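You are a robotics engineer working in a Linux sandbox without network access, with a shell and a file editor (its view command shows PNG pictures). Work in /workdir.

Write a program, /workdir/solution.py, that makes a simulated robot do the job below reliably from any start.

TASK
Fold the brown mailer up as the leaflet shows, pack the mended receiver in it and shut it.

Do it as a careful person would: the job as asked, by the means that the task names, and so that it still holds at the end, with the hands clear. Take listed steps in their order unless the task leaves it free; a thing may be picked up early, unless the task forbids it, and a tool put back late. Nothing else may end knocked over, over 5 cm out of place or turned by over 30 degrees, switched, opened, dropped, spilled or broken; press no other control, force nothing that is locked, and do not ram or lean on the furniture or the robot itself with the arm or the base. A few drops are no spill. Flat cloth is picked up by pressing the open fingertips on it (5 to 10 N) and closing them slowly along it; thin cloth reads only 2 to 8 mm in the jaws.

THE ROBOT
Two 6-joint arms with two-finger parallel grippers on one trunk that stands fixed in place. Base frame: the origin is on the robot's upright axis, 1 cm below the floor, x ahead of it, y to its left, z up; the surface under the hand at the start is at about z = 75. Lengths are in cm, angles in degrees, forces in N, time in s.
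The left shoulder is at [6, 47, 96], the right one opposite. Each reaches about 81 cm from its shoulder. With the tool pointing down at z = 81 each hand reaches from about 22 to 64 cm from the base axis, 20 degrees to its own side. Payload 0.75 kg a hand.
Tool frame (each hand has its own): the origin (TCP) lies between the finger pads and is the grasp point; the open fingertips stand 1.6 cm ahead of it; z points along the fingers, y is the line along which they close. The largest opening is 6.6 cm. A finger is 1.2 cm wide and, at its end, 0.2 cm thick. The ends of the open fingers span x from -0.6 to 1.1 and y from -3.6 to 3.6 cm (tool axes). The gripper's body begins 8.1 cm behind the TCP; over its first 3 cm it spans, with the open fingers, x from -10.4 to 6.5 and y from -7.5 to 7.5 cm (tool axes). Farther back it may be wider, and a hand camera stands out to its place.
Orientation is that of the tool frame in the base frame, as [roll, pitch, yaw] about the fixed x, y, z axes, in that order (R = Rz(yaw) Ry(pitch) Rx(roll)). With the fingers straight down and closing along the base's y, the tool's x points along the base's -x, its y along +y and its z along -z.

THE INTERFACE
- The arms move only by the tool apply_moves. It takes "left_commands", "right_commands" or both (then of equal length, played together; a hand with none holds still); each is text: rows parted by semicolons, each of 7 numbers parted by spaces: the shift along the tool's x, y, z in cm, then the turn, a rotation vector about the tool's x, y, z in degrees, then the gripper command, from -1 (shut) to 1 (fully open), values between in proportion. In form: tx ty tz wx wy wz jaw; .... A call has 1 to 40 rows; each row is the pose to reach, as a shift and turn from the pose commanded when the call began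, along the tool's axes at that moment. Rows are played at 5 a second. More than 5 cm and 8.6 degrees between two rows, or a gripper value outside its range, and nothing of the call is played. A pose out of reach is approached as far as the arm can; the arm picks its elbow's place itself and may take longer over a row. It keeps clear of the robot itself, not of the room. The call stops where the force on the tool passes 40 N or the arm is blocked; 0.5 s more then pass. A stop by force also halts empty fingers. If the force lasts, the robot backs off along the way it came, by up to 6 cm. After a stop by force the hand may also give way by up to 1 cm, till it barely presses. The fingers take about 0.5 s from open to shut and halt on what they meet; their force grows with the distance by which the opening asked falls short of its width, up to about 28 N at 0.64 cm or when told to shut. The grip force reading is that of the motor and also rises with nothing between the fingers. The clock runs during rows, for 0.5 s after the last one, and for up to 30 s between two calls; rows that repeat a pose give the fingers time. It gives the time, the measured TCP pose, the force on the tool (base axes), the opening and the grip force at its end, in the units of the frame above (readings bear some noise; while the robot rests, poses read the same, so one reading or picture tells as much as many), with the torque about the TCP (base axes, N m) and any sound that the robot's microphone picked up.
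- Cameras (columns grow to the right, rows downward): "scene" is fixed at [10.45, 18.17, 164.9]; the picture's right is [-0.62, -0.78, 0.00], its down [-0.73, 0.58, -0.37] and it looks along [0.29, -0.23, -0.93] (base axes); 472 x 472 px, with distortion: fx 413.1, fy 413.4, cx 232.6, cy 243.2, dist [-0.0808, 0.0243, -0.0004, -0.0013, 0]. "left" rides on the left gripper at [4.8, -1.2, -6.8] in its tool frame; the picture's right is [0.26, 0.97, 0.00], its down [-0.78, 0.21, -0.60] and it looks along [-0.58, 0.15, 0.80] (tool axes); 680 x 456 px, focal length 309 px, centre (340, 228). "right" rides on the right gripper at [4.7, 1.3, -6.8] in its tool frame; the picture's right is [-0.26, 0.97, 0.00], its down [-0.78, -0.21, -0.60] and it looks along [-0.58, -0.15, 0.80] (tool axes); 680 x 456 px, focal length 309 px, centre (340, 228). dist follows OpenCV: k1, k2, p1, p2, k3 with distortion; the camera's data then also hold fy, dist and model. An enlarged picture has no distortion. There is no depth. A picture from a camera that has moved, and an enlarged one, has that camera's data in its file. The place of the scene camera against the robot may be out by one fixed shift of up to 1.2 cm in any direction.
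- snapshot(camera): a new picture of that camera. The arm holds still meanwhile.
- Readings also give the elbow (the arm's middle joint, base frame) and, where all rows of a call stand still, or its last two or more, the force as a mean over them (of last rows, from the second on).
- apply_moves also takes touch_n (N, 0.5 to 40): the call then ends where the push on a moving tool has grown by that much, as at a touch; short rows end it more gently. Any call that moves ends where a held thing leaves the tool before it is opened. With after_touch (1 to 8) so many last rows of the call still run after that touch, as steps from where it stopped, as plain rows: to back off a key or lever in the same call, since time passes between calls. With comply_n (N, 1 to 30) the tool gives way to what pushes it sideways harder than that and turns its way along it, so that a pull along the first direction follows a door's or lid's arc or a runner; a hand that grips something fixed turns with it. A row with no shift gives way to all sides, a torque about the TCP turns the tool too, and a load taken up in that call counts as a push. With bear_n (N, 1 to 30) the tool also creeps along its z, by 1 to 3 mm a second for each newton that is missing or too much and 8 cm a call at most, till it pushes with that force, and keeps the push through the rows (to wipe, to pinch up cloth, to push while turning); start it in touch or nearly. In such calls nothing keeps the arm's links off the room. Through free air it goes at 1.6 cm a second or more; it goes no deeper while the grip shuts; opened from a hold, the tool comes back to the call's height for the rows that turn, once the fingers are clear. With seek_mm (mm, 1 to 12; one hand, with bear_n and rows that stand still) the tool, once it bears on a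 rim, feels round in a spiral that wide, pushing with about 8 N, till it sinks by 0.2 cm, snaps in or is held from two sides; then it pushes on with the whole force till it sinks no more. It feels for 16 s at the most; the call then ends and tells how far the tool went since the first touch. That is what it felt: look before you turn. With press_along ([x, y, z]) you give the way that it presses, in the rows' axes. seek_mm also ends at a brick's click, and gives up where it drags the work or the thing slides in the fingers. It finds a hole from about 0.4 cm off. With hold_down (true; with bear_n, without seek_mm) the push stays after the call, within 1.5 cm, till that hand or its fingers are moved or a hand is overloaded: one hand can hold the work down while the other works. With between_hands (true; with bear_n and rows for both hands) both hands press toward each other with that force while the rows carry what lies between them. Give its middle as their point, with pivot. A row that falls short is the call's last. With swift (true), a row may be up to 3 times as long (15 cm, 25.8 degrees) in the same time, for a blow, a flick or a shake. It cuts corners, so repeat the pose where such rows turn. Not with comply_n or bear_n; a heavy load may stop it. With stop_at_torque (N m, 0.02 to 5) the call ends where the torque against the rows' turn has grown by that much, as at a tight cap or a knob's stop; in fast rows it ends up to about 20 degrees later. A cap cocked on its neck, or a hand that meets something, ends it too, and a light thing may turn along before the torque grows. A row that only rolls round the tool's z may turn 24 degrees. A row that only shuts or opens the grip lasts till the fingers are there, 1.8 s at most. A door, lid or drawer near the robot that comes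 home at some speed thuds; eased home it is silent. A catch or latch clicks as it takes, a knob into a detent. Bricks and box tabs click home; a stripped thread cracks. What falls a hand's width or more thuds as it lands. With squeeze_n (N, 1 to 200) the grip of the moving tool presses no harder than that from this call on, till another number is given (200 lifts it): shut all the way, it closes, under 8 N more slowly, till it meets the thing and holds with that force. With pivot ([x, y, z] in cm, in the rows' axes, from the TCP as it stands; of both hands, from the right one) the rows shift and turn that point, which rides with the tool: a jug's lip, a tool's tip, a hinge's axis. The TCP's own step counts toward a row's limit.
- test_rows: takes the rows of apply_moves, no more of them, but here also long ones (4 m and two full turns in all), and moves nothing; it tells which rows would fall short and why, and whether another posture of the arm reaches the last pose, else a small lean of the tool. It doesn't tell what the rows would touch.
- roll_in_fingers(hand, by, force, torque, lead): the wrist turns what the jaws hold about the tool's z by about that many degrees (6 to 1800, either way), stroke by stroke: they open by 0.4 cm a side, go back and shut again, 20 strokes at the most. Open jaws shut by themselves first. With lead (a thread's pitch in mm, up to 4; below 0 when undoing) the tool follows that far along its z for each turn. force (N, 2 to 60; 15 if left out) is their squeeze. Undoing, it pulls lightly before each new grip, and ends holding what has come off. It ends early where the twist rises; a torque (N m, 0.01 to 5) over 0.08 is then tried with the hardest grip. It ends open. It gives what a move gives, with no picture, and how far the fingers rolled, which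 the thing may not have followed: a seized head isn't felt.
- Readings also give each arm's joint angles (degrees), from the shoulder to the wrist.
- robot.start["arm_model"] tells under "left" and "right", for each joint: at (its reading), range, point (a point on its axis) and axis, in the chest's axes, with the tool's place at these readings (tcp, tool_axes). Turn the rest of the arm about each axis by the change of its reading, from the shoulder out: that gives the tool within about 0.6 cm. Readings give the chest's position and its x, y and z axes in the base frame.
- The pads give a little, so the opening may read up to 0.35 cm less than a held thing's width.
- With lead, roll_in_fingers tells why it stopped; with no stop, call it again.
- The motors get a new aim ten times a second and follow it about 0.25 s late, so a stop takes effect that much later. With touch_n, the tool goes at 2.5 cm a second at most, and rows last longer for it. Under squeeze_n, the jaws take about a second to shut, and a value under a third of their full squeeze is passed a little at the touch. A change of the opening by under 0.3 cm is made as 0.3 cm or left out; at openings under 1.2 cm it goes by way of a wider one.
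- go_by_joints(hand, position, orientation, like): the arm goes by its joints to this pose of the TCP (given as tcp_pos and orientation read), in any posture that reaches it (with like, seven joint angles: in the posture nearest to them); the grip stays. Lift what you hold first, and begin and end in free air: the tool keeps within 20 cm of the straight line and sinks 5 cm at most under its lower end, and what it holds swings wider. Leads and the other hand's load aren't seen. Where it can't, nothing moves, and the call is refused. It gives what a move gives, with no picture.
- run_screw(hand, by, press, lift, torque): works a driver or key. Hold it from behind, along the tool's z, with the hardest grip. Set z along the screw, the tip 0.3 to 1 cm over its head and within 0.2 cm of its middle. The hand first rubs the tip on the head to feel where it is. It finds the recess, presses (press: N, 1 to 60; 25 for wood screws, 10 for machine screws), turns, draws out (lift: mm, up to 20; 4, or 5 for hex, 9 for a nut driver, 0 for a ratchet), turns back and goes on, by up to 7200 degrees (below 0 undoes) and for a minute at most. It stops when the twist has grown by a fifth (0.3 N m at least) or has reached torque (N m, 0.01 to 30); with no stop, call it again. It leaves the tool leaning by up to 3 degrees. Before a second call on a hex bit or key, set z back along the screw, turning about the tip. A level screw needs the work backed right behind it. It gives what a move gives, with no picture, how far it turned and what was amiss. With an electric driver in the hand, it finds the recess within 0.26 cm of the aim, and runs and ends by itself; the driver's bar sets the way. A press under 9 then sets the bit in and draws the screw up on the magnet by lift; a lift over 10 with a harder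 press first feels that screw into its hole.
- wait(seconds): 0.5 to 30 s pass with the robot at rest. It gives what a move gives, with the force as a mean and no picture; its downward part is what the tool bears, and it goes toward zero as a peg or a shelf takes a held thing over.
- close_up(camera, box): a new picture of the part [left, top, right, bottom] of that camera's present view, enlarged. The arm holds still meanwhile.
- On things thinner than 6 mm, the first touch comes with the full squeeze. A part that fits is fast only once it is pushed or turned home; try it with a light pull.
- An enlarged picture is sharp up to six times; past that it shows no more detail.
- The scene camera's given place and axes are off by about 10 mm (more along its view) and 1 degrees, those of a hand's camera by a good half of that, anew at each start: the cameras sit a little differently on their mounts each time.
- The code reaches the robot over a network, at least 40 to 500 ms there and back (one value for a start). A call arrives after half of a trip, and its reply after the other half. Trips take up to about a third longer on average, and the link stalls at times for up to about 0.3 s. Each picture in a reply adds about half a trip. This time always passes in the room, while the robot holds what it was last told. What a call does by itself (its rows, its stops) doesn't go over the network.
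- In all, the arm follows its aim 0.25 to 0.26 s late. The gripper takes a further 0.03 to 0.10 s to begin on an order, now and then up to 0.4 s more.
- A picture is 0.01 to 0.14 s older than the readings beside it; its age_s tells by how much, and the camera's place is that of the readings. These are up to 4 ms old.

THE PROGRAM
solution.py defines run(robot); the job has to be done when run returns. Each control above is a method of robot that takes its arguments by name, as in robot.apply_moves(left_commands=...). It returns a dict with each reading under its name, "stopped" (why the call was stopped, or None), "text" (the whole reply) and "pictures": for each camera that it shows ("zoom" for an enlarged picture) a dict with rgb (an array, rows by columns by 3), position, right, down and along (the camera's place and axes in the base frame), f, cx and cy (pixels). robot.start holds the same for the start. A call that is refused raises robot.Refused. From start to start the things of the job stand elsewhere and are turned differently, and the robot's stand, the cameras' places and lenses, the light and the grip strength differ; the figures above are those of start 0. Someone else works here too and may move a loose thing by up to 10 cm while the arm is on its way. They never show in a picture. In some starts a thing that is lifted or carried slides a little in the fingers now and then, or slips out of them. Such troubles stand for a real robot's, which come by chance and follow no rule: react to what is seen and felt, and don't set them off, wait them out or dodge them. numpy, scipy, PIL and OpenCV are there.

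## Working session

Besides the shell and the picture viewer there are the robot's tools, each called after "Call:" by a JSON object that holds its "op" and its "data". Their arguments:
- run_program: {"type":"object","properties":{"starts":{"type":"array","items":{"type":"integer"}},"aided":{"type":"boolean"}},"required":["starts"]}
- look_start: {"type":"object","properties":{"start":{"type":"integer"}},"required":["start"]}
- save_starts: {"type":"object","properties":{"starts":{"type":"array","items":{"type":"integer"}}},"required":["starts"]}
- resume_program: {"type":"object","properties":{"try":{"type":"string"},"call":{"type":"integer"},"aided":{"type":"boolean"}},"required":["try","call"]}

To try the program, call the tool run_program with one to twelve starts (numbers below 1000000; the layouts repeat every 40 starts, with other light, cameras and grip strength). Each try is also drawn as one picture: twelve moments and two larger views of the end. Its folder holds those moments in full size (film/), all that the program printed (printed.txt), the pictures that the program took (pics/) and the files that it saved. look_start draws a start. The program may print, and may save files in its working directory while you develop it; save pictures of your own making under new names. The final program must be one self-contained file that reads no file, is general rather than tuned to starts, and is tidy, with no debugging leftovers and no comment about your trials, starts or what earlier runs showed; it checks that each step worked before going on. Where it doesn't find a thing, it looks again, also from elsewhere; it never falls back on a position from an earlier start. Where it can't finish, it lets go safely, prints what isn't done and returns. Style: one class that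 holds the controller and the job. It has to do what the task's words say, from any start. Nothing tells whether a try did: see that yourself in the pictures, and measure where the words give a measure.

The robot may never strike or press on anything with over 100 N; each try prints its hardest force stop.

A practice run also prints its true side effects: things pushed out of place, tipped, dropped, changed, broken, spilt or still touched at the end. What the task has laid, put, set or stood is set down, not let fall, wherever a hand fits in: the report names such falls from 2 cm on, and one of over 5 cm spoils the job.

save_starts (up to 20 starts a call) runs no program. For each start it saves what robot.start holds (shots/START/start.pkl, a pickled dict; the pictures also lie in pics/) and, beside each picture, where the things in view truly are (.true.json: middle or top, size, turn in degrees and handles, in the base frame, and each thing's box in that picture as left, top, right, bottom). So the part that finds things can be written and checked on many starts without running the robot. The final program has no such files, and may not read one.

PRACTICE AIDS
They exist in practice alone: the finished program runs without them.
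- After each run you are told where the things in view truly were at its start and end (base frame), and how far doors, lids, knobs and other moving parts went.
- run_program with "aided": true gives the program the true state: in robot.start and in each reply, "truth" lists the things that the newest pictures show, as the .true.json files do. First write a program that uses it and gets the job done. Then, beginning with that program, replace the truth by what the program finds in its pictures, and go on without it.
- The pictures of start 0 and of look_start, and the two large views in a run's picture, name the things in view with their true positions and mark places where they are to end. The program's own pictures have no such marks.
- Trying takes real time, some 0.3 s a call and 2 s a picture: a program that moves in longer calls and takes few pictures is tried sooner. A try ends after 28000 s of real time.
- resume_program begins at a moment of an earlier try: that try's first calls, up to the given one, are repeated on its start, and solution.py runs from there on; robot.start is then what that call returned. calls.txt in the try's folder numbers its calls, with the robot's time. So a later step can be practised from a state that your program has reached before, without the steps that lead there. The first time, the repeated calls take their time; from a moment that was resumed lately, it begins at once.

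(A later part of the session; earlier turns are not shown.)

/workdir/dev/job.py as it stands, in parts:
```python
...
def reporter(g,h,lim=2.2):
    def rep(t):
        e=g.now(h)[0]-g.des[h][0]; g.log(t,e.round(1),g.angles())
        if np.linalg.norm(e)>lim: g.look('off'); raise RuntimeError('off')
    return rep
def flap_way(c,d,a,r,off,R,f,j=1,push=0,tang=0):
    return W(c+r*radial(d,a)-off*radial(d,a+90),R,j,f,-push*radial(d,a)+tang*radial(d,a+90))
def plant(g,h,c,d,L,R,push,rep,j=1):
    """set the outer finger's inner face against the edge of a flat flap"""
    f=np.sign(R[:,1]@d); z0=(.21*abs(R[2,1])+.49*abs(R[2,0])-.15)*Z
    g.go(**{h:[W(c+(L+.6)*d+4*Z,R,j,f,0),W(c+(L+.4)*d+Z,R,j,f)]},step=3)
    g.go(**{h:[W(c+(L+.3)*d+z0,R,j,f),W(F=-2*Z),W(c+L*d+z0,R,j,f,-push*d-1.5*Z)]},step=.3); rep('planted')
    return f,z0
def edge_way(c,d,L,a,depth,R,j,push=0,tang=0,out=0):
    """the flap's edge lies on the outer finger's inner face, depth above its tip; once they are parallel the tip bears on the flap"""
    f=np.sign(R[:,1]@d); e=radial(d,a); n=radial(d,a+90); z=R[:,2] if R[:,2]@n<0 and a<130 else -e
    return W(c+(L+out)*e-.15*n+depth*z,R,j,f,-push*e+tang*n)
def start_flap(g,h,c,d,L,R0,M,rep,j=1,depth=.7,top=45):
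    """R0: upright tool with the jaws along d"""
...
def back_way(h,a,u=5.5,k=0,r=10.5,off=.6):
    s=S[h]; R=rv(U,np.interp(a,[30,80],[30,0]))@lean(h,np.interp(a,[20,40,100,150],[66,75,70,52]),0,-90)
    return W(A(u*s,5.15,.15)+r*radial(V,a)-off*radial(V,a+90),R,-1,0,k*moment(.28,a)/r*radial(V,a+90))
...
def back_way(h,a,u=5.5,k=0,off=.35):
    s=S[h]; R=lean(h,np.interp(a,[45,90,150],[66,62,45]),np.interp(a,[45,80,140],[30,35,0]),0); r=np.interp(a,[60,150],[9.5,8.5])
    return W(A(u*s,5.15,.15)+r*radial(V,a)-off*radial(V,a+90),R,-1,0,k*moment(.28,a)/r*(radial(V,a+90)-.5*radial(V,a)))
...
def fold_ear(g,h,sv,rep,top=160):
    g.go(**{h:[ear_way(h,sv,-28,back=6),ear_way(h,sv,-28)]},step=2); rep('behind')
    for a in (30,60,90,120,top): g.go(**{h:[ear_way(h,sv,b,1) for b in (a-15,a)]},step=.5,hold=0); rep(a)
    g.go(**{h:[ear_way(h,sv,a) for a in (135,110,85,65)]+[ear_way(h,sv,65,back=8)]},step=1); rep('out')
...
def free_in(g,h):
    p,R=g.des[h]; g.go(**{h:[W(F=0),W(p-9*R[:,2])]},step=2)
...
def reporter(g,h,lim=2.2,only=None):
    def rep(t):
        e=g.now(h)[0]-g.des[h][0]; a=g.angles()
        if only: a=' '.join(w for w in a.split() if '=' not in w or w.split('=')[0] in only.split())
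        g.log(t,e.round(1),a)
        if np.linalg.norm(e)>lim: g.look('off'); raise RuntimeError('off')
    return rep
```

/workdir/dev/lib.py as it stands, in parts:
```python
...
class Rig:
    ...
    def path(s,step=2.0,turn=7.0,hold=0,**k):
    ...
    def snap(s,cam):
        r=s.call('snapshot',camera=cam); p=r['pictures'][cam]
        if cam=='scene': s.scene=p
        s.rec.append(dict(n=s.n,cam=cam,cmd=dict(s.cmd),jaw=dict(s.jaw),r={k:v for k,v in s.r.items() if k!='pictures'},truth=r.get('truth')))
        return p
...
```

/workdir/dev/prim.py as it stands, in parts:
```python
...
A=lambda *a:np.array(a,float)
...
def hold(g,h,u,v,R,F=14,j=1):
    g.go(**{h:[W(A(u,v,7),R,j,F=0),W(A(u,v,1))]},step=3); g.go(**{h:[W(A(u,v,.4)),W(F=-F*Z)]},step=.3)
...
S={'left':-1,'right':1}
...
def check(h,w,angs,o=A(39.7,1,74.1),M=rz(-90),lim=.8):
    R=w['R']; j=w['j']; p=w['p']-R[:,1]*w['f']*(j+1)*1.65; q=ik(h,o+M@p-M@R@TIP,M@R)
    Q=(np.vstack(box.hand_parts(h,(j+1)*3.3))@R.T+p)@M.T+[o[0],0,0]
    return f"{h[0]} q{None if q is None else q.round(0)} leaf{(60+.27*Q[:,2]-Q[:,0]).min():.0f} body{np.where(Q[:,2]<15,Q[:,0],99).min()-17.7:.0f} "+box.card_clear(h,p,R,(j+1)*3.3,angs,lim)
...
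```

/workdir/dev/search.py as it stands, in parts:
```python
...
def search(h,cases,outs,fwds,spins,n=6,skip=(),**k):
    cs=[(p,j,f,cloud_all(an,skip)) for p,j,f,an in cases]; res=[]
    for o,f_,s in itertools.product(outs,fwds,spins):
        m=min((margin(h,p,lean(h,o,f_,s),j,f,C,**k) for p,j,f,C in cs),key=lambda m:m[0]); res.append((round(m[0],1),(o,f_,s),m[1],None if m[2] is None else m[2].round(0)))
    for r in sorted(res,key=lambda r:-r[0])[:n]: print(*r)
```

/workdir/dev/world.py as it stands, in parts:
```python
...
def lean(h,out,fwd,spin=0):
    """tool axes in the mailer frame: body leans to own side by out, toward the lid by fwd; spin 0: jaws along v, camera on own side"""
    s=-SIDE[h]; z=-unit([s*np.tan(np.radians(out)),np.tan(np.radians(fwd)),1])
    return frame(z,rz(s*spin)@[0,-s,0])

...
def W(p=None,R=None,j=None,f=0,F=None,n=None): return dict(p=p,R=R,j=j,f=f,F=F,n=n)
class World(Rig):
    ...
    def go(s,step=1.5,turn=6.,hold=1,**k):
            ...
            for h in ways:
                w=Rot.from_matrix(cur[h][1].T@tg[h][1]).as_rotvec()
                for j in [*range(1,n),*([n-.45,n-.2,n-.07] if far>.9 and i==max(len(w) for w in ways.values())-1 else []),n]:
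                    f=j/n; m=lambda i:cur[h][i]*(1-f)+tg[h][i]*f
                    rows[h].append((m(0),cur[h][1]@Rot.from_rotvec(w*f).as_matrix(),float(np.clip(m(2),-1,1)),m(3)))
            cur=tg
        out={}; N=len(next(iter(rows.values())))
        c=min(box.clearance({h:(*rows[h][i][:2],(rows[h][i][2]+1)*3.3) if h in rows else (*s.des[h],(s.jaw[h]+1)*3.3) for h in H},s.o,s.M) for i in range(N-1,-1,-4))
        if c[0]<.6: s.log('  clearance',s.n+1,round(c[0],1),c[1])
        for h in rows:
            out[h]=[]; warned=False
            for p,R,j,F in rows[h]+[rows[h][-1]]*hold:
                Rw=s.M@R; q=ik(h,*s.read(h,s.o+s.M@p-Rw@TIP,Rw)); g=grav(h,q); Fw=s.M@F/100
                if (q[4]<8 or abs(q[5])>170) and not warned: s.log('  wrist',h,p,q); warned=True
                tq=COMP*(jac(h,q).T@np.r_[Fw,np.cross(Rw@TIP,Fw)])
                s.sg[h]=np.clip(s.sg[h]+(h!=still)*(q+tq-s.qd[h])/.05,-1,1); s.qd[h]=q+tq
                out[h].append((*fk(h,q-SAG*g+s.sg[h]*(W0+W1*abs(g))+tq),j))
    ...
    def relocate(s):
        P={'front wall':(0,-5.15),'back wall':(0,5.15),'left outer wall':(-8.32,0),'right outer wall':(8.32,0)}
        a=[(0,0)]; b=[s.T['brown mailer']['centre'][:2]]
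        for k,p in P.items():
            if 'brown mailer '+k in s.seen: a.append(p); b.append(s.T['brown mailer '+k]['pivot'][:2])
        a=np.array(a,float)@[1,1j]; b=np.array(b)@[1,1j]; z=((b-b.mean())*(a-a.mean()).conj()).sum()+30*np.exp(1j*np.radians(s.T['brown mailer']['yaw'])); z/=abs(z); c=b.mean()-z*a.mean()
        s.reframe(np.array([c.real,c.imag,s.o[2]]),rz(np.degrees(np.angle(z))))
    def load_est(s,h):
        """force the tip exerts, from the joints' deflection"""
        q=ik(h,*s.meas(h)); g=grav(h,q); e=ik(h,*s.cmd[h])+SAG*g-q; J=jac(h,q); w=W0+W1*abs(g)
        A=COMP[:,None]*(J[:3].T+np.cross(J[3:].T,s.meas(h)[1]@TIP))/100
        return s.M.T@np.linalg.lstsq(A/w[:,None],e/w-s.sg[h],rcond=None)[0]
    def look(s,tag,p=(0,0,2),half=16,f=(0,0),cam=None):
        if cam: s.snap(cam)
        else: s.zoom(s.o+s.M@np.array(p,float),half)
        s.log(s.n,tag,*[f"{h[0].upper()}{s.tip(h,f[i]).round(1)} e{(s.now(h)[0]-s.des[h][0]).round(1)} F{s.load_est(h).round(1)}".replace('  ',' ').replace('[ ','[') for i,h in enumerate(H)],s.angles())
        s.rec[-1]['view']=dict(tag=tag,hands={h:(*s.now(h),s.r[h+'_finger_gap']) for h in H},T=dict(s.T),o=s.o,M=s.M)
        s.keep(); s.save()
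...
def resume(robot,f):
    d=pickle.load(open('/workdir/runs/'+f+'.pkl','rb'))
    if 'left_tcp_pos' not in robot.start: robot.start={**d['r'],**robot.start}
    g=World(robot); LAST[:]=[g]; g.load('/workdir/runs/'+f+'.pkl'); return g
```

```bash
cd /workdir && sed -i 's#grep -v ./000_.)#grep -v /000_ | tail -${N:-3})#' show && ./show 3 450
```

```text
runs/067_start21
planted [0.3 -0.2 -0.1] FW=75 BW=76 lfe=80 lbe=79 | [39.0, 1.4, 74.3] -92.0 t0
first [1.7 -0.7 0.3] FW=75 BW=76 lfe=80 lbe=79 LT=6 LI=-2 | [39.0, 1.4, 74.3] -92.0 t0
 wrist left [-18.16 -2.3 1.1 ] [33.93 27.51 115.18 28.83 30. -170.92]
under [0.1 -0.2 -0.1] FW=75 BW=76 lfe=80 lbe=79 LT=6 LI=-2 | [39.0, 1.4, 74.3] -92.0 t0
 wrist left [-17.42 -2.3 0.89] [34.41 28.24 114.69 30.9 29.51 -172.29]
second [0.5 -0.2 0.1] FW=75 BW=76 lfe=80 lbe=79 LO=23 LT=24 LI=11 | [39.0, 1.4, 74.3] -92.0 t0
115 LO L[-14.5 -2.5 7. ] e[0.5 -0.2 0.1] F[-0.2 -1.2 11.5] R[3.9 0.3 0.4] e[-0.1 -0. 0. ] F[-1.7 -0.3 -17.3] FW=75 BW=76 lfe=80 lbe=79 rbe=-11 LO=23 LT=24 LI=11 LID=2 lw=19 | [39.0, 1.4, 74.3] -92.0 t0
55 [0.3 -0.2 0.1] FW=75 BW=76 lfe=80 lbe=79 LO=38 LT=23 LI=10 | [39.0, 1.4, 74.3] -92.0 t0
70 [0.1 -0.1 0. ] FW=75 BW=76 lfe=80 lbe=79 LO=56 LT=21 LI=8 | [39.0, 1.4, 74.3] -92.0 t0
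82 [0.1 -0. 0. ] FW=75 BW=76 lfe=82 lbe=82 LO=68 LT=20 LI=8 | [39.0, 1.4, 74.3] -92.0 t0
92 [0.1 -0. -0.1] FW=75 BW=76 lfe=86 lbe=86 LO=79 LT=20 LI=8 | [39.0, 1.4, 74.3] -92.0 t0
 clearance 120 -0.3 right rail/f+
100 [0.1 -0.1 -0.1] FW=75 BW=76 lfe=88 lbe=88 LO=87 LT=19 LI=7 | [38.9, 1.3, 74.3] -92.0 t0
121 up L[-5.1 -2.4 10.2] e[0.1 -0.1 -0.1] F[-1.5 -1.5 7.4] R[4.1 0.2 0.4] e[0.1 -0.1 0. ] F[-0.3 -0.3 -14.2] FW=75 BW=76 lfe=88 lbe=88 rbe=-11 LO=87 LT=19 LI=7 LID=2 lw=19 | [38.9, 1.3, 74.3] -92.0 t0
 clearance 122 -1.1 left f+/rail
125 [-0.4 0.4 0.1] FW=75 BW=76 lfe=90 lbe=90 LO=90 LT=19 LI=7 | [38.9, 1.2, 74.3] -92.0 t0
 clearance 123 -1.1 left f+/rail
145 [-1.4 1.1 0.4] FW=75 BW=76 lfe=93 lbe=93 LO=91 LT=23 LI=9 | [39.0, 1.2, 74.3] -92.0 t0
 clearance 124 -1.2 left f+/rail
 !! 124 stopped in row 4 (left hand): the force on the tool passed its limit at 40 N (the readings are from []
ABORT RuntimeError('stopped') ['run:110', 'run:11', 'go:90', 'play:51']
```

```bash
cd /workdir && sed -i "s/        if c\[0\]<.6: s.log('  clearance',s.n+1,round(c\[0\],1),c\[1\])/&\n        if c[0]<-.1 and 'leaflet' not in c[1]: raise RuntimeError('clash')/" dev/world.py && cat > tmp/c1.py <<'EOF'
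import sys; sys.path.insert(0,'/workdir/dev')
from search import *
an=dict(BW=88,FW=88,lw=25,rfe=80,rbe=80,LO=90,LT=80,LI=10)
for u in (2,3):
  search('right',[(A(u,0,.4),-.5,0,an)],range(15,46,5),range(-25,1,5),range(-180,181,30),5,skip=['base'],other=(A(-7.1,-2.3,4.3),lean('left',0,0,90),6.6)); print()
for R in (lean('left',18,0,90),lean('left',18,0,80),lean('left',18,-5,90),lean('left',0,0,90),lean('left',0,-10,90)):
  print(check('left',W(A(-18,-2.3,.3),R,0),{},lim=-9),check('left',W(A(-4,-2.3,6),R,0),{},lim=-9))
EOF
time python3 tmp/c1.py
```

```text
0.1 (20, -15, -180) FW/f- [ 53.  44.  86.   0.  26. 146.]
0.1 (20, -15, 180) FW/f- [ 53.  44.  86.   0.  26. 146.]
0.1 (25, -15, -180) FW/f- [ 52.  43.  90.  12.  19. 135.]
0.1 (25, -15, 180) FW/f- [ 52.  43.  90.  12.  19. 135.]
0.1 (30, -5, 60) rfe/f+ [  48.   45.   87.   37.   27. -129.]

0.1 (15, -15, -180) FW/f- [ 54.  44.  84.  -6.  31. 151.]
0.1 (15, -15, 180) FW/f- [ 54.  44.  84.  -6.  31. 151.]
0.1 (20, -15, -180) FW/f- [ 53.  43.  88.   1.  24. 144.]
0.1 (20, -15, 180) FW/f- [ 53.  43.  88.   1.  24. 144.]
0.1 (25, -5, 60) rfe/f+ [  48.   44.   86.   26.   31. -120.]

l q[  34.   30.  114.   31.   29. -172.] leaf18 body8  l q[  49.   35.   89.   17.   44. -142.] leaf20 body16 
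l q[  34.   30.  114.   31.   29. -161.] leaf19 body8  l q[  49.   35.   88.   17.   44. -132.] leaf20 body15 
l q[  36.   28.  118.   31.   23. -173.] leaf19 body7  l q[  50.   33.   92.   12.   38. -139.] leaf21 body16 
l q[  42.   33.  104.   -0.   43. -138.] leaf19 body8  l q[  53.   43.   71.   -0.   66. -127.] leaf20 body17 
l q[  46.   30.  111.  -13.   33. -124.] leaf21 body6  l q[  57.   39.   79.  -10.   57. -118.] leaf22 body15 
real	0m3.612s
user	0m3.331s
sys	0m0.283s
```

```bash
cd /workdir && cat >> dev/job.py <<'EOF'
def crack_side(g,h,rep):
    s=S[h]; d=s*U; c=A(8.32*s,-2.3,.15); R=start_flap(g,h,c,d,11.0,lean(h,0,0,-90),15,rep,j=0,top=40)
    g.go(**{h:[edge_way(c,d,11,a,np.interp(a,[40,80],[.7,1.2]),R,0,1,1.2) for a in (55,70,85)]},step=.8); rep('up')
    g.go(**{h:[edge_way(c,d,11,a,1.2,R,0,1) for a in (70,55,40)]+[edge_way(c,d,11,30,0,R,0,0,0,1),W(A(20*s,-2.3,13))]},step=1.5); rep('down')
def roll_side(g,h,rep):
    s=S[h]; d=s*U; c=A(8.32*s,-.5,.15); c2=A(8.1*s,-.5,5.6)
    up=lambda a:flap_way(c,d,a,np.interp(a,[50,90],[9.6,9.8]),.4,lean(h,np.interp(a,[50,92],[55,30]),0,-90),0,-1,.5,.7*(a>50))
    g.go(**{h:[W(A(23*s,-.5,8),up(0)['R'],-1),up(15)]},step=2); rep('behind')
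    g.go(**{h:[up(a) for a in (30,45,60,75,92)]},step=.8,hold=0); rep('up')
    for b in (115,135,155,175):
        R=lean(h,np.interp(b,[92,150],[30,0]),np.interp(b,[115,175],[0,-28]),-90); g.go(**{h:flap_way(c2,d,b,4.3,.4,R,0,-1,0,2)},step=.5,hold=0); rep(b)
    f=-np.sign(R[:,1]@d)
    g.go(**{h:flap_way(c2,d,175,4.3,.4,R,f,1,0,2)}); rep('open')
    for b in (195,215): g.go(**{h:flap_way(c2,d,b,4.3,.4,R,f,1,0,2)},step=.5); rep(b)
    g.look('over'); return R
EOF
cat > solution.py <<'EOF'
import sys; sys.path.insert(0,'/workdir/dev')
from job import *
@guarded
def run(robot):
    g=resume(robot,'066_start21/state105'); h='left'; o='right'; rep=reporter(g,h,only='FW BW lfe lbe LO LT LI'); g.snap('left'); g.relocate()
    g.go(left=W(A(-22,-3,10),lean(h,10,0,-90)))
    crack_side(g,h,rep)
    free_in(g,o); g.go(right=W(A(16,-3,9),lean(o,35,0)),step=3,turn=8); hold(g,o,15,0,lean(o,35,0),15); g.look('side'); g.relocate()
    R=roll_side(g,h,rep)
    for gap,z in ((5,2.8),(4,2.5),(3,2.2),(2,2),(1.2,2),(0,2)):
        g.go(left=W(A(-8.5+max(gap,1)/2,-.5,z),R,gap/3.3-1,0,0),step=.4,hold=3); rep((gap,g.r['left_finger_gap'],g.r['left_grip_force']))
    g.look('pinched')
EOF
```

```text
(no output)
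```

Call:
{"op": "resume_program", "data": {"try": "066_start21", "call": 105, "aided": true}}

```text
start 21: the program ran to its end; ended at 317 s after 32 calls; force stops 0; side effects: post box left front ear is still touched; post box right inner is still touched; post box left inner is still touched; picture: runs/068_start21/film.png
truly, at the start (base frame, cm): brown mailer middle [37.2, 6.4, 74.3], turned -95.0 degrees; mended receiver middle [53.9, -18.9, 75.3], turned -1.0 degrees; brown mailer inside top [37.6, 6.4, 74.4], turned -95.0 degrees; brown mailer left front ear middle [30.4, 17.2, 74.3], turned to -0.0 degrees (shut 90.0, open 0.0); brown mailer left outer wall middle [38.1, 17.4, 74.3], turned to -0.0 degrees (shut 90.0, open 0.0); brown mailer front wall middle [29.4, 7.1, 74.3], turned to 0.0 degrees (shut 90.0, open 0.0); brown mailer left wall top middle [38.4, 20.3, 74.3], turned to -0.0 degrees (shut 90.0, open 0.0); brown mailer left inner wall middle [38.6, 23.2, 74.3], turned to -0.0 degrees (shut 90.0, open 0.0); brown mailer left back ear middle [45.7, 15.9, 74.3], turned to 0.0 degrees (shut 90.0, open 0.0); brown mailer back wall middle [45.0, 5.7, 74.3], turned to -0.0 degrees (shut 90.0, open 0.0); brown mailer right front ear middle [28.7, -3.1, 74.3], turned to -0.0 degrees (shut 90.0, open 0.0); brown mailer right outer wall middle [36.3, -4.6, 74.3], turned to -0.0 degrees (shut 90.0, open 0.0); brown mailer right inner wall middle [35.8, -10.4, 74.3], turned to -0.0 degrees (shut 90.0, open 0.0); brown mailer right wall top middle [36.0, -7.5, 74.3], turned to -0.0 degrees (shut 90.0, open 0.0); brown mailer left lid wing middle [53.4, 14.2, 74.3], turned to 0.0 degrees (shut 90.0, open 0.0); brown mailer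 right back ear middle [44.0, -4.4, 74.3], turned to 0.0 degrees (shut 90.0, open 0.0)
truly, at the end (base frame, cm): brown mailer middle [39.1, 1.4, 74.3], turned -92.0 degrees; mended receiver middle [53.9, -18.9, 75.3], turned -1.0 degrees; brown mailer inside top [39.5, 1.4, 74.5], turned -92.0 degrees; brown mailer right inner wall middle [38.5, -15.4, 74.3], turned to 0.5 degrees (shut 90.0, open 0.0); brown mailer right wall top middle [38.6, -12.6, 74.3], turned to 0.2 degrees (shut 90.0, open 0.0); brown mailer left front ear middle [35.5, 9.5, 77.3], turned to 90.9 degrees (shut 90.0, open 0.0); brown mailer left inner wall middle [39.4, 12.0, 75.5], turned to 15.6 degrees (shut 90.0, open 0.0); brown mailer left back ear middle [42.9, 9.2, 77.3], turned to 93.7 degrees (shut 90.0, open 0.0); brown mailer left outer wall middle [39.4, 12.4, 74.3], turned to 1.6 degrees (shut 90.0, open 0.0); brown mailer right outer wall middle [38.7, -9.6, 74.3], turned to -1.0 degrees (shut 90.0, open 0.0); brown mailer left wall top middle [39.5, 14.7, 74.6], turned to 146.3 degrees (shut 90.0, open 0.0); brown mailer right front ear middle [32.7, -8.6, 76.7], turned to -1.1 degrees (shut 90.0, open 0.0); brown mailer right back ear middle [44.9, -8.9, 76.7], turned to -11.4 degrees (shut 90.0, open 0.0); brown mailer front wall middle [33.1, 1.6, 76.8], turned to 71.9 degrees (shut 90.0, open 0.0); brown mailer left lid wing middle [46.3, 10.2, 84.5], turned to 19.0 degrees (shut 90.0, open 0.0); brown mailer back wall middle [44.9, 1.2, 76.9], turned to 75.4 degrees (shut 90.0, open 0.0)
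truly, parts that move: brown mailer left front ear turns from 90 (shut) to 0 (open) degrees: -0 at the start, -0 to 109.8 on the way, 90.9 at the end; brown mailer left outer wall turns from 90 (shut) to 0 (open) degrees: -0 at the start, -0 to 94.2 on the way, 1.6 at the end; brown mailer front wall turns from 90 (shut) to 0 (open) degrees: 0 at the start, 0 to 75.4 on the way, 71.9 at the end; brown mailer left wall top turns from 90 (shut) to 0 (open) degrees: -0 at the start, -0 to 146.3 on the way, 146.3 at the end; brown mailer left inner wall turns from 90 (shut) to 0 (open) degrees: -0 at the start, -1.6 to 24.3 on the way, 15.6 at the end; brown mailer left back ear turns from 90 (shut) to 0 (open) degrees: 0 at the start, 0 to 110.1 on the way, 93.7 at the end; brown mailer back wall turns from 90 (shut) to 0 (open) degrees: -0 at the start, -0 to 75.8 on the way, 75.4 at the end; brown mailer right front ear turns from 90 (shut) to 0 (open) degrees: -0 at the start, -1.1 to -0 on the way, -1.1 at the end
```

```bash
cd /workdir && ./show 3 450
```

```text
runs/068_start21
planted [0.1 -0.1 -0.1] FW=75 BW=76 lfe=80 lbe=79 | [38.9, 1.3, 74.3] -92.0 t0
first [1.6 -0.6 0. ] FW=75 BW=76 lfe=80 lbe=79 LT=8 LI=-2 | [38.9, 1.3, 74.3] -92.0 t0
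under [-0. -0.2 -0.2] FW=75 BW=76 lfe=80 lbe=79 LT=7 LI=-2 | [38.9, 1.3, 74.3] -92.0 t0
second [0.5 -0.3 0.1] FW=75 BW=76 lfe=80 lbe=79 LO=24 LT=25 LI=10 | [38.9, 1.3, 74.3] -92.0 t0
 clearance 113 -0.0 right rail/f-
up [0.1 -0.1 -0. ] FW=75 BW=76 lfe=83 lbe=83 LO=72 LT=22 LI=8 | [38.9, 1.3, 74.3] -92.0 t0
down [0. 0.1 0.1] FW=75 BW=76 lfe=80 lbe=79 LO=33 LT=11 | [38.9, 1.3, 74.3] -92.0 t0
120 side L[-20. -2.2 13.1] e[0. 0.1 0.1] F[0.2 0.1 -0.3] R[15.1 0.2 0.7] e[0.1 0.2 0.3] F[3.8 -4. -19.2] FW=75 BW=76 lfe=80 rbe=-11 LO=33 LT=11 lw=19 | [39.0, 1.4, 74.3] -92.0 t0
behind [0.2 -0.2 0. ] BW=76 lfe=80 lbe=79 LO=33 LT=11 | [39.0, 1.4, 74.3] -92.0 t0
up [0. -0.1 -0.1] lfe=86 lbe=86 LO=80 LT=17 LI=4 | [39.0, 1.4, 74.6] -92.0 t2
115 [0.3 -0.3 -0. ] FW=75 lfe=90 lbe=90 LO=90 LT=20 LI=6 | [39.0, 1.4, 74.6] -92.0 t2
135 [0.2 -0.3 -0.1] FW=75 lfe=106 lbe=106 LO=94 LT=29 LI=11 | [39.0, 1.4, 74.4] -92.0 t1
155 [0.2 -0.3 -0.2] FW=75 lfe=106 lbe=107 LO=94 LT=49 LI=12 | [39.0, 1.4, 74.3] -92.0 t0
175 [0. -0.2 -0.2] FW=75 BW=76 lfe=101 lbe=101 LO=92 LT=63 LI=24 | [39.0, 1.4, 74.3] -92.0 t0
open [-0.1 0.1 0.1] FW=75 BW=76 lfe=80 lbe=79 LO=48 LT=64 LI=14 | [39.0, 1.4, 74.3] -92.0 t0
195 [-0.6 0.1 -0.3] FW=75 BW=76 lfe=80 lbe=79 LO=29 LT=97 LI=17 | [39.0, 1.4, 74.3] -92.0 t0
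215 [-0.9 0.2 -0.4] FW=75 BW=76 lfe=80 lbe=79 LO=10 LT=110 LI=16 | [39.0, 1.4, 74.3] -92.0 t0
130 over L[-8.6 -0.3 3.1] e[-0.9 0.2 -0.4] F[-1. -1.5 -2.1] R[15.2 0.2 0.6] e[0.1 0.2 0.2] F[3.2 -2.3 -13.8] FW=75 BW=76 lfe=80 lbe=79 rbe=-11 LO=10 LT=110 LI=16 lw=19 | [39.0, 1.4, 74.3] -92.0 t0
(5, 5.03, 0.6) [-0.5 0.6 0.2] FW=75 BW=76 lfe=110 lbe=110 LO=17 LT=138 LI=15 | [39.0, 1.4, 74.3] -92.0 t0
(4, 4.0, 0.2) [-0.2 0.4 0.4] FW=75 BW=75 lfe=107 lbe=107 LO=15 LT=140 LI=16 | [39.0, 1.4, 74.3] -92.0 t0
(3, 3.0, 0.0) [-0.2 0.3 0.3] FW=75 BW=75 lfe=101 lbe=101 LO=9 LT=143 LI=16 | [39.0, 1.4, 74.3] -92.0 t0
(2, 2.04, 0.1) [-0. 0.3 0.4] FW=75 BW=75 lfe=103 lbe=103 LO=9 LT=146 LI=16 | [39.0, 1.4, 74.3] -92.0 t0
(1.2, 1.25, 0.5) [0.1 0.3 0.4] FW=75 BW=75 lfe=96 lbe=97 LO=5 LT=146 LI=16 | [39.0, 1.4, 74.3] -92.0 t0
(0, 0.11, 22.5) [0.3 0.3 0.6] FW=72 BW=75 lfe=91 lbe=94 LO=2 LT=146 LI=16 | [39.1, 1.4, 74.3] -92.0 t0
137 pinched L[-7.7 -0.2 2.6] e[0.3 0.3 0.6] F[-0.3 -0.4 -9. ] R[15.2 0.2 0.7] e[0.1 0.2 0.3] F[4.1 -3.9 -14. ] FW=72 BW=75 lfe=91 lbe=94 rbe=-11 LO=2 LT=146 LI=16 lw=19 | [39.1, 1.4, 74.3] -92.0 t0
```

```bash
cd /workdir && cat >> dev/job.py <<'EOF'
def two_tips(h,inner,outer,v,fwd,F=0,less=0):
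    """inner, outer: (outward distance, height) of the two fingertips"""
    e=A(*outer)-inner; m=(A(*outer)+inner)/2
    return W(A(m[0]*S[h],v,m[1]),rv(U,-fwd)@lean(h,np.degrees(np.arctan2(-e[1],e[0])),0,-90),max(np.hypot(*e)-less,0)/3.3-1,0,F)
def roll_side(g,h,rep):
    s=S[h]; d=s*U; v=-2; c=A(8.32*s,v,.15); c2=A(8.1*s,v,5.5)
    def up(a):
        R=lean(h,55,0,-90); return flap_way(c,d,a,np.interp(a,[50,90],[9.3,9.3]),.25,R,-np.sign(R[:,1]@d),np.interp(a,[20,75],[-1,.4]),.8,.7*(a>50))
    f=up(0)['f']
    g.go(**{h:[W(A(23*s,v,8),up(0)['R'],-1),up(15)]},step=2); rep('behind')
    g.go(**{h:[up(a) for a in (30,45,60,75,92)]},step=.8,hold=0); rep('up')
    for b in (120,145,165): g.go(**{h:flap_way(c2,d,b,3.9,.2,lean(h,np.interp(b,[92,165],[55,38]),0,-90),f,.7,0,2)},step=.5,hold=0); rep(b)
    for b in (180,195,210,225,240,255,270):
        a=np.radians(b); inner=A(7.64,5.4)+3.1*A(np.cos(a),np.sin(a))+.15*A(np.sin(a),-np.cos(a))
        g.go(**{h:two_tips(h,inner,(8.45,2.3),v,np.interp(b,[190,240],[0,-20]),-3*np.cos(a)**2*Z)},step=.4,turn=4); rep((b,g.r[h+'_finger_gap'],g.r[h+'_grip_force']))
        if b in (195,240): g.look('b')
    g.go(**{h:W(j=-1)},hold=4); rep((b,g.r[h+'_finger_gap'],g.r[h+'_grip_force']))
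    g.go(**{h:[W(j=-.2,n=3),W(g.des[h][0]-6*g.des[h][1][:,2])]}); rep('off')
EOF
cat > solution.py <<'EOF'
import sys; sys.path.insert(0,'/workdir/dev')
from job import *
@guarded
def run(robot):
    g=resume(robot,'068_start21/state120'); h='left'; o='right'; rep=reporter(g,h,only='FW BW lfe lbe LO LT LI'); g.snap('left'); g.relocate()
    roll_side(g,h,rep); g.go(left=W(A(-20,0,12))); g.look('done')
EOF
```

```text
(no output)
```

Call:
{"op": "resume_program", "data": {"try": "068_start21", "call": 120, "aided": true}}

```text
start 21: the program ran to its end; ended at 309 s after 14 calls; force stops 0; side effects: post box right inner is still touched; post box left roll is still touched; picture: runs/069_start21/film.png
truly, at the start (base frame, cm): brown mailer middle [37.2, 6.4, 74.3], turned -95.0 degrees; mended receiver middle [53.9, -18.9, 75.3], turned -1.0 degrees; brown mailer inside top [37.6, 6.4, 74.4], turned -95.0 degrees; brown mailer left front ear middle [30.4, 17.2, 74.3], turned to -0.0 degrees (shut 90.0, open 0.0); brown mailer left outer wall middle [38.1, 17.4, 74.3], turned to -0.0 degrees (shut 90.0, open 0.0); brown mailer front wall middle [29.4, 7.1, 74.3], turned to 0.0 degrees (shut 90.0, open 0.0); brown mailer left wall top middle [38.4, 20.3, 74.3], turned to -0.0 degrees (shut 90.0, open 0.0); brown mailer left inner wall middle [38.6, 23.2, 74.3], turned to -0.0 degrees (shut 90.0, open 0.0); brown mailer left back ear middle [45.7, 15.9, 74.3], turned to 0.0 degrees (shut 90.0, open 0.0); brown mailer back wall middle [45.0, 5.7, 74.3], turned to -0.0 degrees (shut 90.0, open 0.0); brown mailer right front ear middle [28.7, -3.1, 74.3], turned to -0.0 degrees (shut 90.0, open 0.0); brown mailer right outer wall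 middle [36.3, -4.6, 74.3], turned to -0.0 degrees (shut 90.0, open 0.0); brown mailer right inner wall middle [35.8, -10.4, 74.3], turned to -0.0 degrees (shut 90.0, open 0.0); brown mailer right wall top middle [36.0, -7.5, 74.3], turned to -0.0 degrees (shut 90.0, open 0.0); brown mailer left lid wing middle [53.4, 14.2, 74.3], turned to 0.0 degrees (shut 90.0, open 0.0); brown mailer right back ear middle [44.0, -4.4, 74.3], turned to 0.0 degrees (shut 90.0, open 0.0)
truly, at the end (base frame, cm): brown mailer middle [39.4, 1.3, 74.3], turned -93.0 degrees; mended receiver middle [53.9, -18.9, 75.3], turned -1.0 degrees; brown mailer inside top [39.8, 1.3, 74.4], turned -93.0 degrees; brown mailer right inner wall middle [38.6, -15.5, 74.3], turned to 0.5 degrees (shut 90.0, open 0.0); brown mailer right wall top middle [38.7, -12.6, 74.3], turned to -0.5 degrees (shut 90.0, open 0.0); brown mailer left wall top middle [39.7, 6.1, 78.5], turned to 48.7 degrees (shut 90.0, open 0.0); brown mailer left outer wall middle [39.8, 8.0, 76.4], turned to 127.6 degrees (shut 90.0, open 0.0); brown mailer left inner wall middle [39.5, 3.2, 78.6], turned to 1.4 degrees (shut 90.0, open 0.0); brown mailer right outer wall middle [38.9, -9.6, 74.3], turned to 0.0 degrees (shut 90.0, open 0.0); brown mailer left front ear middle [33.2, 7.6, 76.6], turned to 155.0 degrees (shut 90.0, open 0.0); brown mailer front wall middle [32.2, 1.7, 75.9], turned to 38.5 degrees (shut 90.0, open 0.0); brown mailer right back ear middle [46.1, -9.2, 75.7], turned to -4.2 degrees (shut 90.0, open 0.0); brown mailer right front ear middle [31.8, -8.5, 75.8], turned to -0.4 degrees (shut 90.0, open 0.0); brown mailer left back ear middle [46.3, 7.0, 76.6], turned to 154.2 degrees (shut 90.0,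 open 0.0); brown mailer back wall middle [46.7, 1.0, 75.9], turned to 37.8 degrees (shut 90.0, open 0.0); brown mailer left lid wing middle [52.7, 9.7, 81.2], turned to 19.0 degrees (shut 90.0, open 0.0)
truly, parts that move: brown mailer left front ear turns from 90 (shut) to 0 (open) degrees: -0 at the start, -0 to 159.4 on the way, 155 at the end; brown mailer left outer wall turns from 90 (shut) to 0 (open) degrees: -0 at the start, -0 to 127.6 on the way, 127.6 at the end; brown mailer front wall turns from 90 (shut) to 0 (open) degrees: 0 at the start, 0 to 75.4 on the way, 38.5 at the end; brown mailer left wall top turns from 90 (shut) to 0 (open) degrees: -0 at the start, -0 to 48.7 on the way, 48.7 at the end; brown mailer left inner wall turns from 90 (shut) to 0 (open) degrees: -0 at the start, -1.6 to 10.1 on the way, 1.4 at the end; brown mailer left back ear turns from 90 (shut) to 0 (open) degrees: 0 at the start, 0 to 159.1 on the way, 154.2 at the end; brown mailer back wall turns from 90 (shut) to 0 (open) degrees: -0 at the start, -0 to 75.6 on the way, 37.8 at the end; brown mailer right front ear turns from 90 (shut) to 0 (open) degrees: -0 at the start, -1.1 to -0 on the way, -0.4 at the end
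ABORT RuntimeError('off') ['run:110', 'run:6', 'roll_side:182', 'rep:151']
```

```bash
cd /workdir && ./show 3 450
```

```text
runs/069_start21
behind [0.2 -0.3 -0. ] BW=76 lfe=80 lbe=79 LO=33 LT=11 | [39.0, 1.4, 74.3] -92.0 t0
up [-0.1 -0. -0.2] FW=75 lfe=85 lbe=85 LO=77 LT=14 | [39.0, 1.3, 76.4] -92.0 t10
120 [-0.1 -0. 0.1] FW=75 lfe=114 lbe=115 LO=96 LT=18 | [39.0, 1.3, 76.4] -92.0 t10
145 [-0.9 0.2 -0.4] FW=70 BW=70 lfe=151 lbe=150 LO=105 LT=27 | [39.2, 1.3, 75.6] -92.0 t6
165 [-1.5 0.5 -0.6] FW=66 BW=65 lfe=152 lbe=151 LO=109 LT=33 | [39.4, 1.3, 74.6] -93.0 t2
(180, 5.14, 0.1) [-1.3 0.5 -0.4] FW=59 BW=58 lfe=156 lbe=154 LO=113 LT=33 | [39.4, 1.3, 74.3] -93.0 t0
(195, 4.54, 0.1) [-0.7 0.6 0.3] FW=53 BW=53 lfe=159 lbe=159 LO=118 LT=32 | [39.4, 1.3, 74.3] -93.0 t0
130 b L[-7.2 -1.4 3.8] e[-0.7 0.6 0.3] F[5.4 2.3 -6.3] R[15.2 0.4 0.6] e[0.2 0.4 0.2] F[5.5 -5.5 -16.4] FW=53 BW=52 lfe=159 lbe=159 rbe=-7 LO=119 LT=30 lw=19 | [39.4, 1.3, 74.3] -93.0 t0
(210, 3.88, 0.9) [-0. 0.6 1. ] FW=47 BW=46 lfe=158 lbe=158 LO=122 LT=29 | [39.4, 1.3, 74.3] -93.0 t0
(225, 3.35, 1.5) [0.6 0.6 1.5] FW=43 BW=42 lfe=158 lbe=157 LO=125 LT=33 | [39.4, 1.3, 74.3] -93.0 t0
(240, 2.66, 3.1) [1.5 0.5 1.8] FW=39 BW=38 lfe=156 lbe=155 LO=128 LT=49 | [39.4, 1.3, 74.3] -93.0 t0
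134 off L[-5.7 -1.5 4.3] e[1.5 0.5 1.8] F[-0.3 0.5 -8.3] R[15.2 0.4 0.7] e[0.1 0.4 0.3] F[4.7 -4.8 -16. ] FW=39 BW=38 lfe=155 lbe=154 rbe=-4 LO=128 LT=49 lw=19 | [39.4, 1.3, 74.3] -93.0 t0
ABORT RuntimeError('off') ['run:110', 'run:6', 'roll_side:182', 'rep:151']
```

```bash
cd /workdir && cat >> dev/job.py <<'EOF'
def grip_front(g,h,u=2.8,F=8):
    s=S[h]; R=lean(h,20,0); p=A(u*s,-5.3,2.2)
    g.go(**{h:[W(A(*g.des[h][0][:2],max(8.5,g.des[h][0][2])),F=0),W(A(14*s,-5.5,9),R,0),W(p-7*R[:,2]-.3*V)]},step=3); g.go(**{h:[W(p-.3*V)]},step=1)
    g.go(**{h:[W(p,j=-1,n=5),W(F=-F*Z)]},hold=2)
def drop_front(g,h):
    p,R=g.des[h]; g.go(**{h:[W(F=0),W(j=0,n=3),W(p-7*R[:,2])]},step=2)
def erect_back(g,h,rep):
    g.go(**{h:[back_way(h,66,17),back_way(h,66)]},step=2.5); g.go(**{h:[back_way(h,a) for a in (85,102)]},step=.8,hold=3); rep('erect')
    g.go(**{h:[back_way(h,76),back_way(h,76,17)]},step=1.5); rep('erected')
EOF
cat > solution.py <<'EOF'
import sys; sys.path.insert(0,'/workdir/dev')
from job import *
@guarded
def run(robot):
    g=resume(robot,'063_start21/state82'); h='left'; o='right'; rep=reporter(g,h,only='FW BW lfe lbe LO LT LI'); g.snap('left'); g.relocate()
    grip_front(g,o); g.look('held'); g.relocate()
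    q=lambda t:t in (30,'out','down','first') and rep(t)
    fold_ear(g,h,1,q,152); fold_ear(g,h,-1,q,155); erect_back(g,h,rep); g.look('ears'); g.relocate()
    g.go(left=W(A(-22,-3,10),lean(h,10,0,-90)))
    crack_side(g,h,q); g.look('cracked'); g.relocate()
    roll_side(g,h,rep); g.go(left=W(A(-20,0,12))); g.look('done')
EOF
```

```text
(no output)
```

Call:
{"op": "resume_program", "data": {"try": "063_start21", "call": 82, "aided": true}}

```text
start 21: the program ran to its end; ended at 314 s after 48 calls; force stops 0; side effects: post box front is still touched; post box left front ear is still touched; picture: runs/070_start21/film.png
truly, at the start (base frame, cm): brown mailer middle [37.2, 6.4, 74.3], turned -95.0 degrees; mended receiver middle [53.9, -18.9, 75.3], turned -1.0 degrees; brown mailer inside top [37.6, 6.4, 74.4], turned -95.0 degrees; brown mailer left front ear middle [30.4, 17.2, 74.3], turned to -0.0 degrees (shut 90.0, open 0.0); brown mailer left outer wall middle [38.1, 17.4, 74.3], turned to -0.0 degrees (shut 90.0, open 0.0); brown mailer front wall middle [29.4, 7.1, 74.3], turned to 0.0 degrees (shut 90.0, open 0.0); brown mailer left wall top middle [38.4, 20.3, 74.3], turned to -0.0 degrees (shut 90.0, open 0.0); brown mailer left inner wall middle [38.6, 23.2, 74.3], turned to -0.0 degrees (shut 90.0, open 0.0); brown mailer left back ear middle [45.7, 15.9, 74.3], turned to 0.0 degrees (shut 90.0, open 0.0); brown mailer back wall middle [45.0, 5.7, 74.3], turned to -0.0 degrees (shut 90.0, open 0.0); brown mailer right front ear middle [28.7, -3.1, 74.3], turned to -0.0 degrees (shut 90.0, open 0.0); brown mailer right outer wall middle [36.3, -4.6, 74.3], turned to -0.0 degrees (shut 90.0, open 0.0); brown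 mailer right inner wall middle [35.8, -10.4, 74.3], turned to -0.0 degrees (shut 90.0, open 0.0); brown mailer right wall top middle [36.0, -7.5, 74.3], turned to -0.0 degrees (shut 90.0, open 0.0); brown mailer left lid wing middle [53.4, 14.2, 74.3], turned to 0.0 degrees (shut 90.0, open 0.0); brown mailer right back ear middle [44.0, -4.4, 74.3], turned to 0.0 degrees (shut 90.0, open 0.0)
truly, at the end (base frame, cm): brown mailer middle [39.1, 1.2, 74.3], turned -92.0 degrees; mended receiver middle [53.9, -18.9, 75.3], turned -1.0 degrees; brown mailer inside top [39.5, 1.2, 74.4], turned -92.0 degrees; brown mailer left front ear middle [36.5, 9.3, 76.8], turned to 89.1 degrees (shut 90.0, open 0.0); brown mailer front wall middle [34.0, 1.3, 76.9], turned to 90.0 degrees (shut 90.0, open 0.0); brown mailer left outer wall middle [39.5, 12.2, 74.3], turned to 0.2 degrees (shut 90.0, open 0.0); brown mailer left back ear middle [42.5, 9.5, 76.9], turned to 78.0 degrees (shut 90.0, open 0.0); brown mailer left wall top middle [39.6, 15.2, 74.3], turned to 0.2 degrees (shut 90.0, open 0.0); brown mailer right front ear middle [33.6, -8.9, 76.8], turned to -1.1 degrees (shut 90.0, open 0.0); brown mailer left lid wing middle [44.2, 10.0, 84.6], turned to 20.3 degrees (shut 90.0, open 0.0); brown mailer left inner wall middle [39.6, 18.1, 74.3], turned to 0.4 degrees (shut 90.0, open 0.0); brown mailer right outer wall middle [38.8, -9.8, 74.3], turned to 0.4 degrees (shut 90.0, open 0.0); brown mailer back wall middle [44.4, 1.0, 76.9], turned to 87.3 degrees (shut 90.0, open 0.0); brown mailer lid middle [44.5, 1.0, 84.6], turned to 2.4 degrees (shut 90.0, open 0.0); brown mailer right back ear middle [44.5, -9.2, 76.8], turned to -11.4 degrees (shut 90.0, open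 0.0); brown mailer right lid wing middle [44.3, -8.1, 84.6], turned to 0.1 degrees (shut 90.0, open 0.0)
truly, parts that move: brown mailer left front ear turns from 90 (shut) to 0 (open) degrees: -0 at the start, -1.1 to 165.2 on the way, 89.1 at the end; brown mailer left outer wall turns from 90 (shut) to 0 (open) degrees: -0 at the start, -0 to 1 on the way, 0.2 at the end; brown mailer front wall turns from 90 (shut) to 0 (open) degrees: 0 at the start, 0 to 92.2 on the way, 90 at the end; brown mailer left wall top turns from 90 (shut) to 0 (open) degrees: -0 at the start, -0.7 to 0.3 on the way, 0.2 at the end; brown mailer left inner wall turns from 90 (shut) to 0 (open) degrees: -0 at the start, -0.6 to 0.4 on the way, 0.4 at the end; brown mailer left back ear turns from 90 (shut) to 0 (open) degrees: 0 at the start, -11.4 to 153.1 on the way, 78 at the end; brown mailer back wall turns from 90 (shut) to 0 (open) degrees: -0 at the start, -0 to 92.8 on the way, 87.3 at the end; brown mailer right front ear turns from 90 (shut) to 0 (open) degrees: -0 at the start, -1.1 to -0 on the way, -1.1 at the end
ABORT RuntimeError('clash') ['run:110', 'run:11', 'roll_side:185', 'go:81']
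```

```bash
cd /workdir && ./show 3 450
```

```text
runs/070_start21
88 held L[-16.5 10. 8.8] e[0. 0. 0.1] F[0.1 0.2 -0.5] R[2.9 -5.4 2.2] e[0.1 -0.1 -0. ] F[-0.9 0.4 -13.1] FW=90 BW=84 lbe=-11 rbe=-11 LID=2 lw=19 | [39.1, 1.4, 74.3] -91.0 t0
 clearance 89 -2.6 left dummy/leaflet
 clearance 90 0.6 left dummy/table
30 [0.4 -0.5 0.1] FW=90 BW=84 lbe=43 | [39.1, 1.3, 74.3] -91.0 t0
out [0. -0.1 0. ] FW=90 BW=76 lbe=78 | [39.1, 1.3, 74.3] -91.0 t0
30 [0. 0.1 0.1] FW=90 BW=76 lfe=34 lbe=78 | [39.1, 1.3, 74.3] -91.0 t0
out [0.1 -0.1 0.1] FW=90 BW=76 lfe=85 lbe=78 | [39.1, 1.3, 74.3] -91.0 t0
erect [-0.3 0.5 0.5] FW=92 BW=93 lfe=85 lbe=78 | [39.0, 1.3, 74.5] -91.0 t2
erected [0.1 -0.1 0.1] FW=90 BW=88 lfe=85 lbe=78 | [39.0, 1.3, 74.3] -91.0 t0
106 ears L[-16.9 7.6 9.2] e[0.1 -0.1 0.1] F[-0.9 -1. -0.8] R[2.6 -5.2 2.2] e[0.1 -0.1 -0. ] F[-0.4 0.2 -8.9] FW=90 BW=88 lfe=85 lbe=78 rbe=-11 LID=2 lw=20 | [39.0, 1.3, 74.3] -91.0 t0
first [1.6 -0.7 -0. ] FW=90 BW=87 lfe=85 lbe=78 | [39.1, 1.3, 74.3] -91.0 t0
down [0.1 0.1 0.1] FW=90 BW=87 lfe=85 lbe=78 | [39.1, 1.2, 74.3] -92.0 t0
115 cracked L[-19.9 -2.2 13.1] e[0.1 0.1 0.1] F[-0.6 -0.5 3.8] R[2.6 -5.2 2.2] e[0.2 -0. -0. ] F[-0.9 0.3 -12.6] FW=90 BW=87 lfe=85 lbe=78 rbe=-11 LID=2 lw=20 | [39.1, 1.2, 74.3] -92.0 t0
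behind [0.3 -0.2 -0.1] FW=90 BW=87 lfe=85 lbe=78 | [39.1, 1.2, 74.3] -92.0 t0
up [0.1 -0.3 -0.1] FW=90 BW=87 lfe=85 lbe=78 | [39.1, 1.2, 74.3] -92.0 t0
120 [0.5 -0.6 0.1] FW=90 BW=87 lfe=85 lbe=78 | [39.1, 1.2, 74.3] -92.0 t0
145 [0.3 -0.4 -0.2] FW=90 BW=87 lfe=85 lbe=78 | [39.1, 1.2, 74.3] -92.0 t0
165 [-0. -0.1 -0.3] FW=90 BW=87 lfe=85 lbe=78 | [39.1, 1.2, 74.3] -92.0 t0
(180, 5.1, 0.1) [-0.2 -0.1 -0.6] FW=90 BW=87 lfe=85 lbe=78 | [39.1, 1.2, 74.3] -92.0 t0
(195, 4.51, 0.1) [-0.1 -0. -0.4] FW=90 BW=87 lfe=85 lbe=78 | [39.1, 1.2, 74.3] -92.0 t0
123 b L[-6.7 -2. 3.1] e[-0.1 -0. -0.4] F[-2. -1.7 -3.4] R[2.5 -5.2 2.1] e[0.2 -0.1 -0.1] F[-0.8 0.3 -12.3] FW=90 BW=87 lfe=85 lbe=78 rbe=-11 LID=2 lw=20 | [39.1, 1.2, 74.3] -92.0 t0
(210, 4.12, 0.1) [-0.2 -0.1 -0.3] FW=90 BW=87 lfe=85 lbe=78 | [39.1, 1.2, 74.3] -92.0 t0
 clearance 125 0.1 right dummy/rail
(225, 3.18, 0.0) [-0.1 0. -0.2] FW=90 BW=87 lfe=85 lbe=78 | [39.1, 1.2, 74.3] -92.0 t0
 clearance 126 0.2 left rail/dummy
(240, 2.52, 0.0) [-0. -0. -0.1] FW=90 BW=87 lfe=85 lbe=78 | [39.1, 1.2, 74.3] -92.0 t0
127 b L[-7.2 -2. 2.4] e[-0. -0. -0.1] F[-1. -0.9 1.8] R[2.5 -5.2 2.1] e[0.2 -0.1 -0.1] F[-0.7 0.2 -12.3] FW=90 BW=87 lfe=85 lbe=78 rbe=-11 LID=2 lw=20 | [39.1, 1.2, 74.3] -92.0 t0
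 clearance 128 0.5 right dummy/rail
(255, 1.72, 0.0) [-0. 0.1 -0.1] FW=90 BW=87 lfe=85 lbe=78 | [39.1, 1.2, 74.3] -92.0 t0
(270, 0.87, 0.1) [0. 0.1 -0.1] FW=90 BW=87 lfe=85 lbe=78 | [39.1, 1.2, 74.3] -92.0 t0
(270, 0.2, 22.5) [0.1 0.1 -0.1] FW=90 BW=87 lfe=89 lbe=78 | [39.1, 1.2, 74.3] -92.0 t0
 clearance 131 -2.2 left rail/dummy
ABORT RuntimeError('clash') ['run:110', 'run:11', 'roll_side:185', 'go:81']
```

```bash
cd /workdir && cat > solution.py <<'EOF'
import sys; sys.path.insert(0,'/workdir/dev')
from job import *
@guarded
def run(robot):
    g=resume(robot,'070_start21/state106'); h='left'; o='right'; rep=reporter(g,h,only='LO LT LI'); g.snap('left'); g.relocate()
    g.go(left=W(A(-22,-3,10),lean(h,10,0,-90)))
    d=-U; c=A(-8.32,-2.3,.15); R0=lean(h,0,0,-90); tilt=lambda t:rv(np.cross(d,Z),t)@R0; L=11
    plant(g,h,c,d,L,tilt(-10),5,rep,0); g.look('planted',cam='left',f=(np.sign(R0[:,1]@d),0))
    for a in (2,4,7,10,15):
        g.go(left=edge_way(c,d,L,a,0,tilt(-10),0,5,1.4*min(1,a/10)),step=.2); rep((a,g.load_est(h).round(1)))
        if a==4: g.snap('left')
EOF
```

```text
(no output)
```

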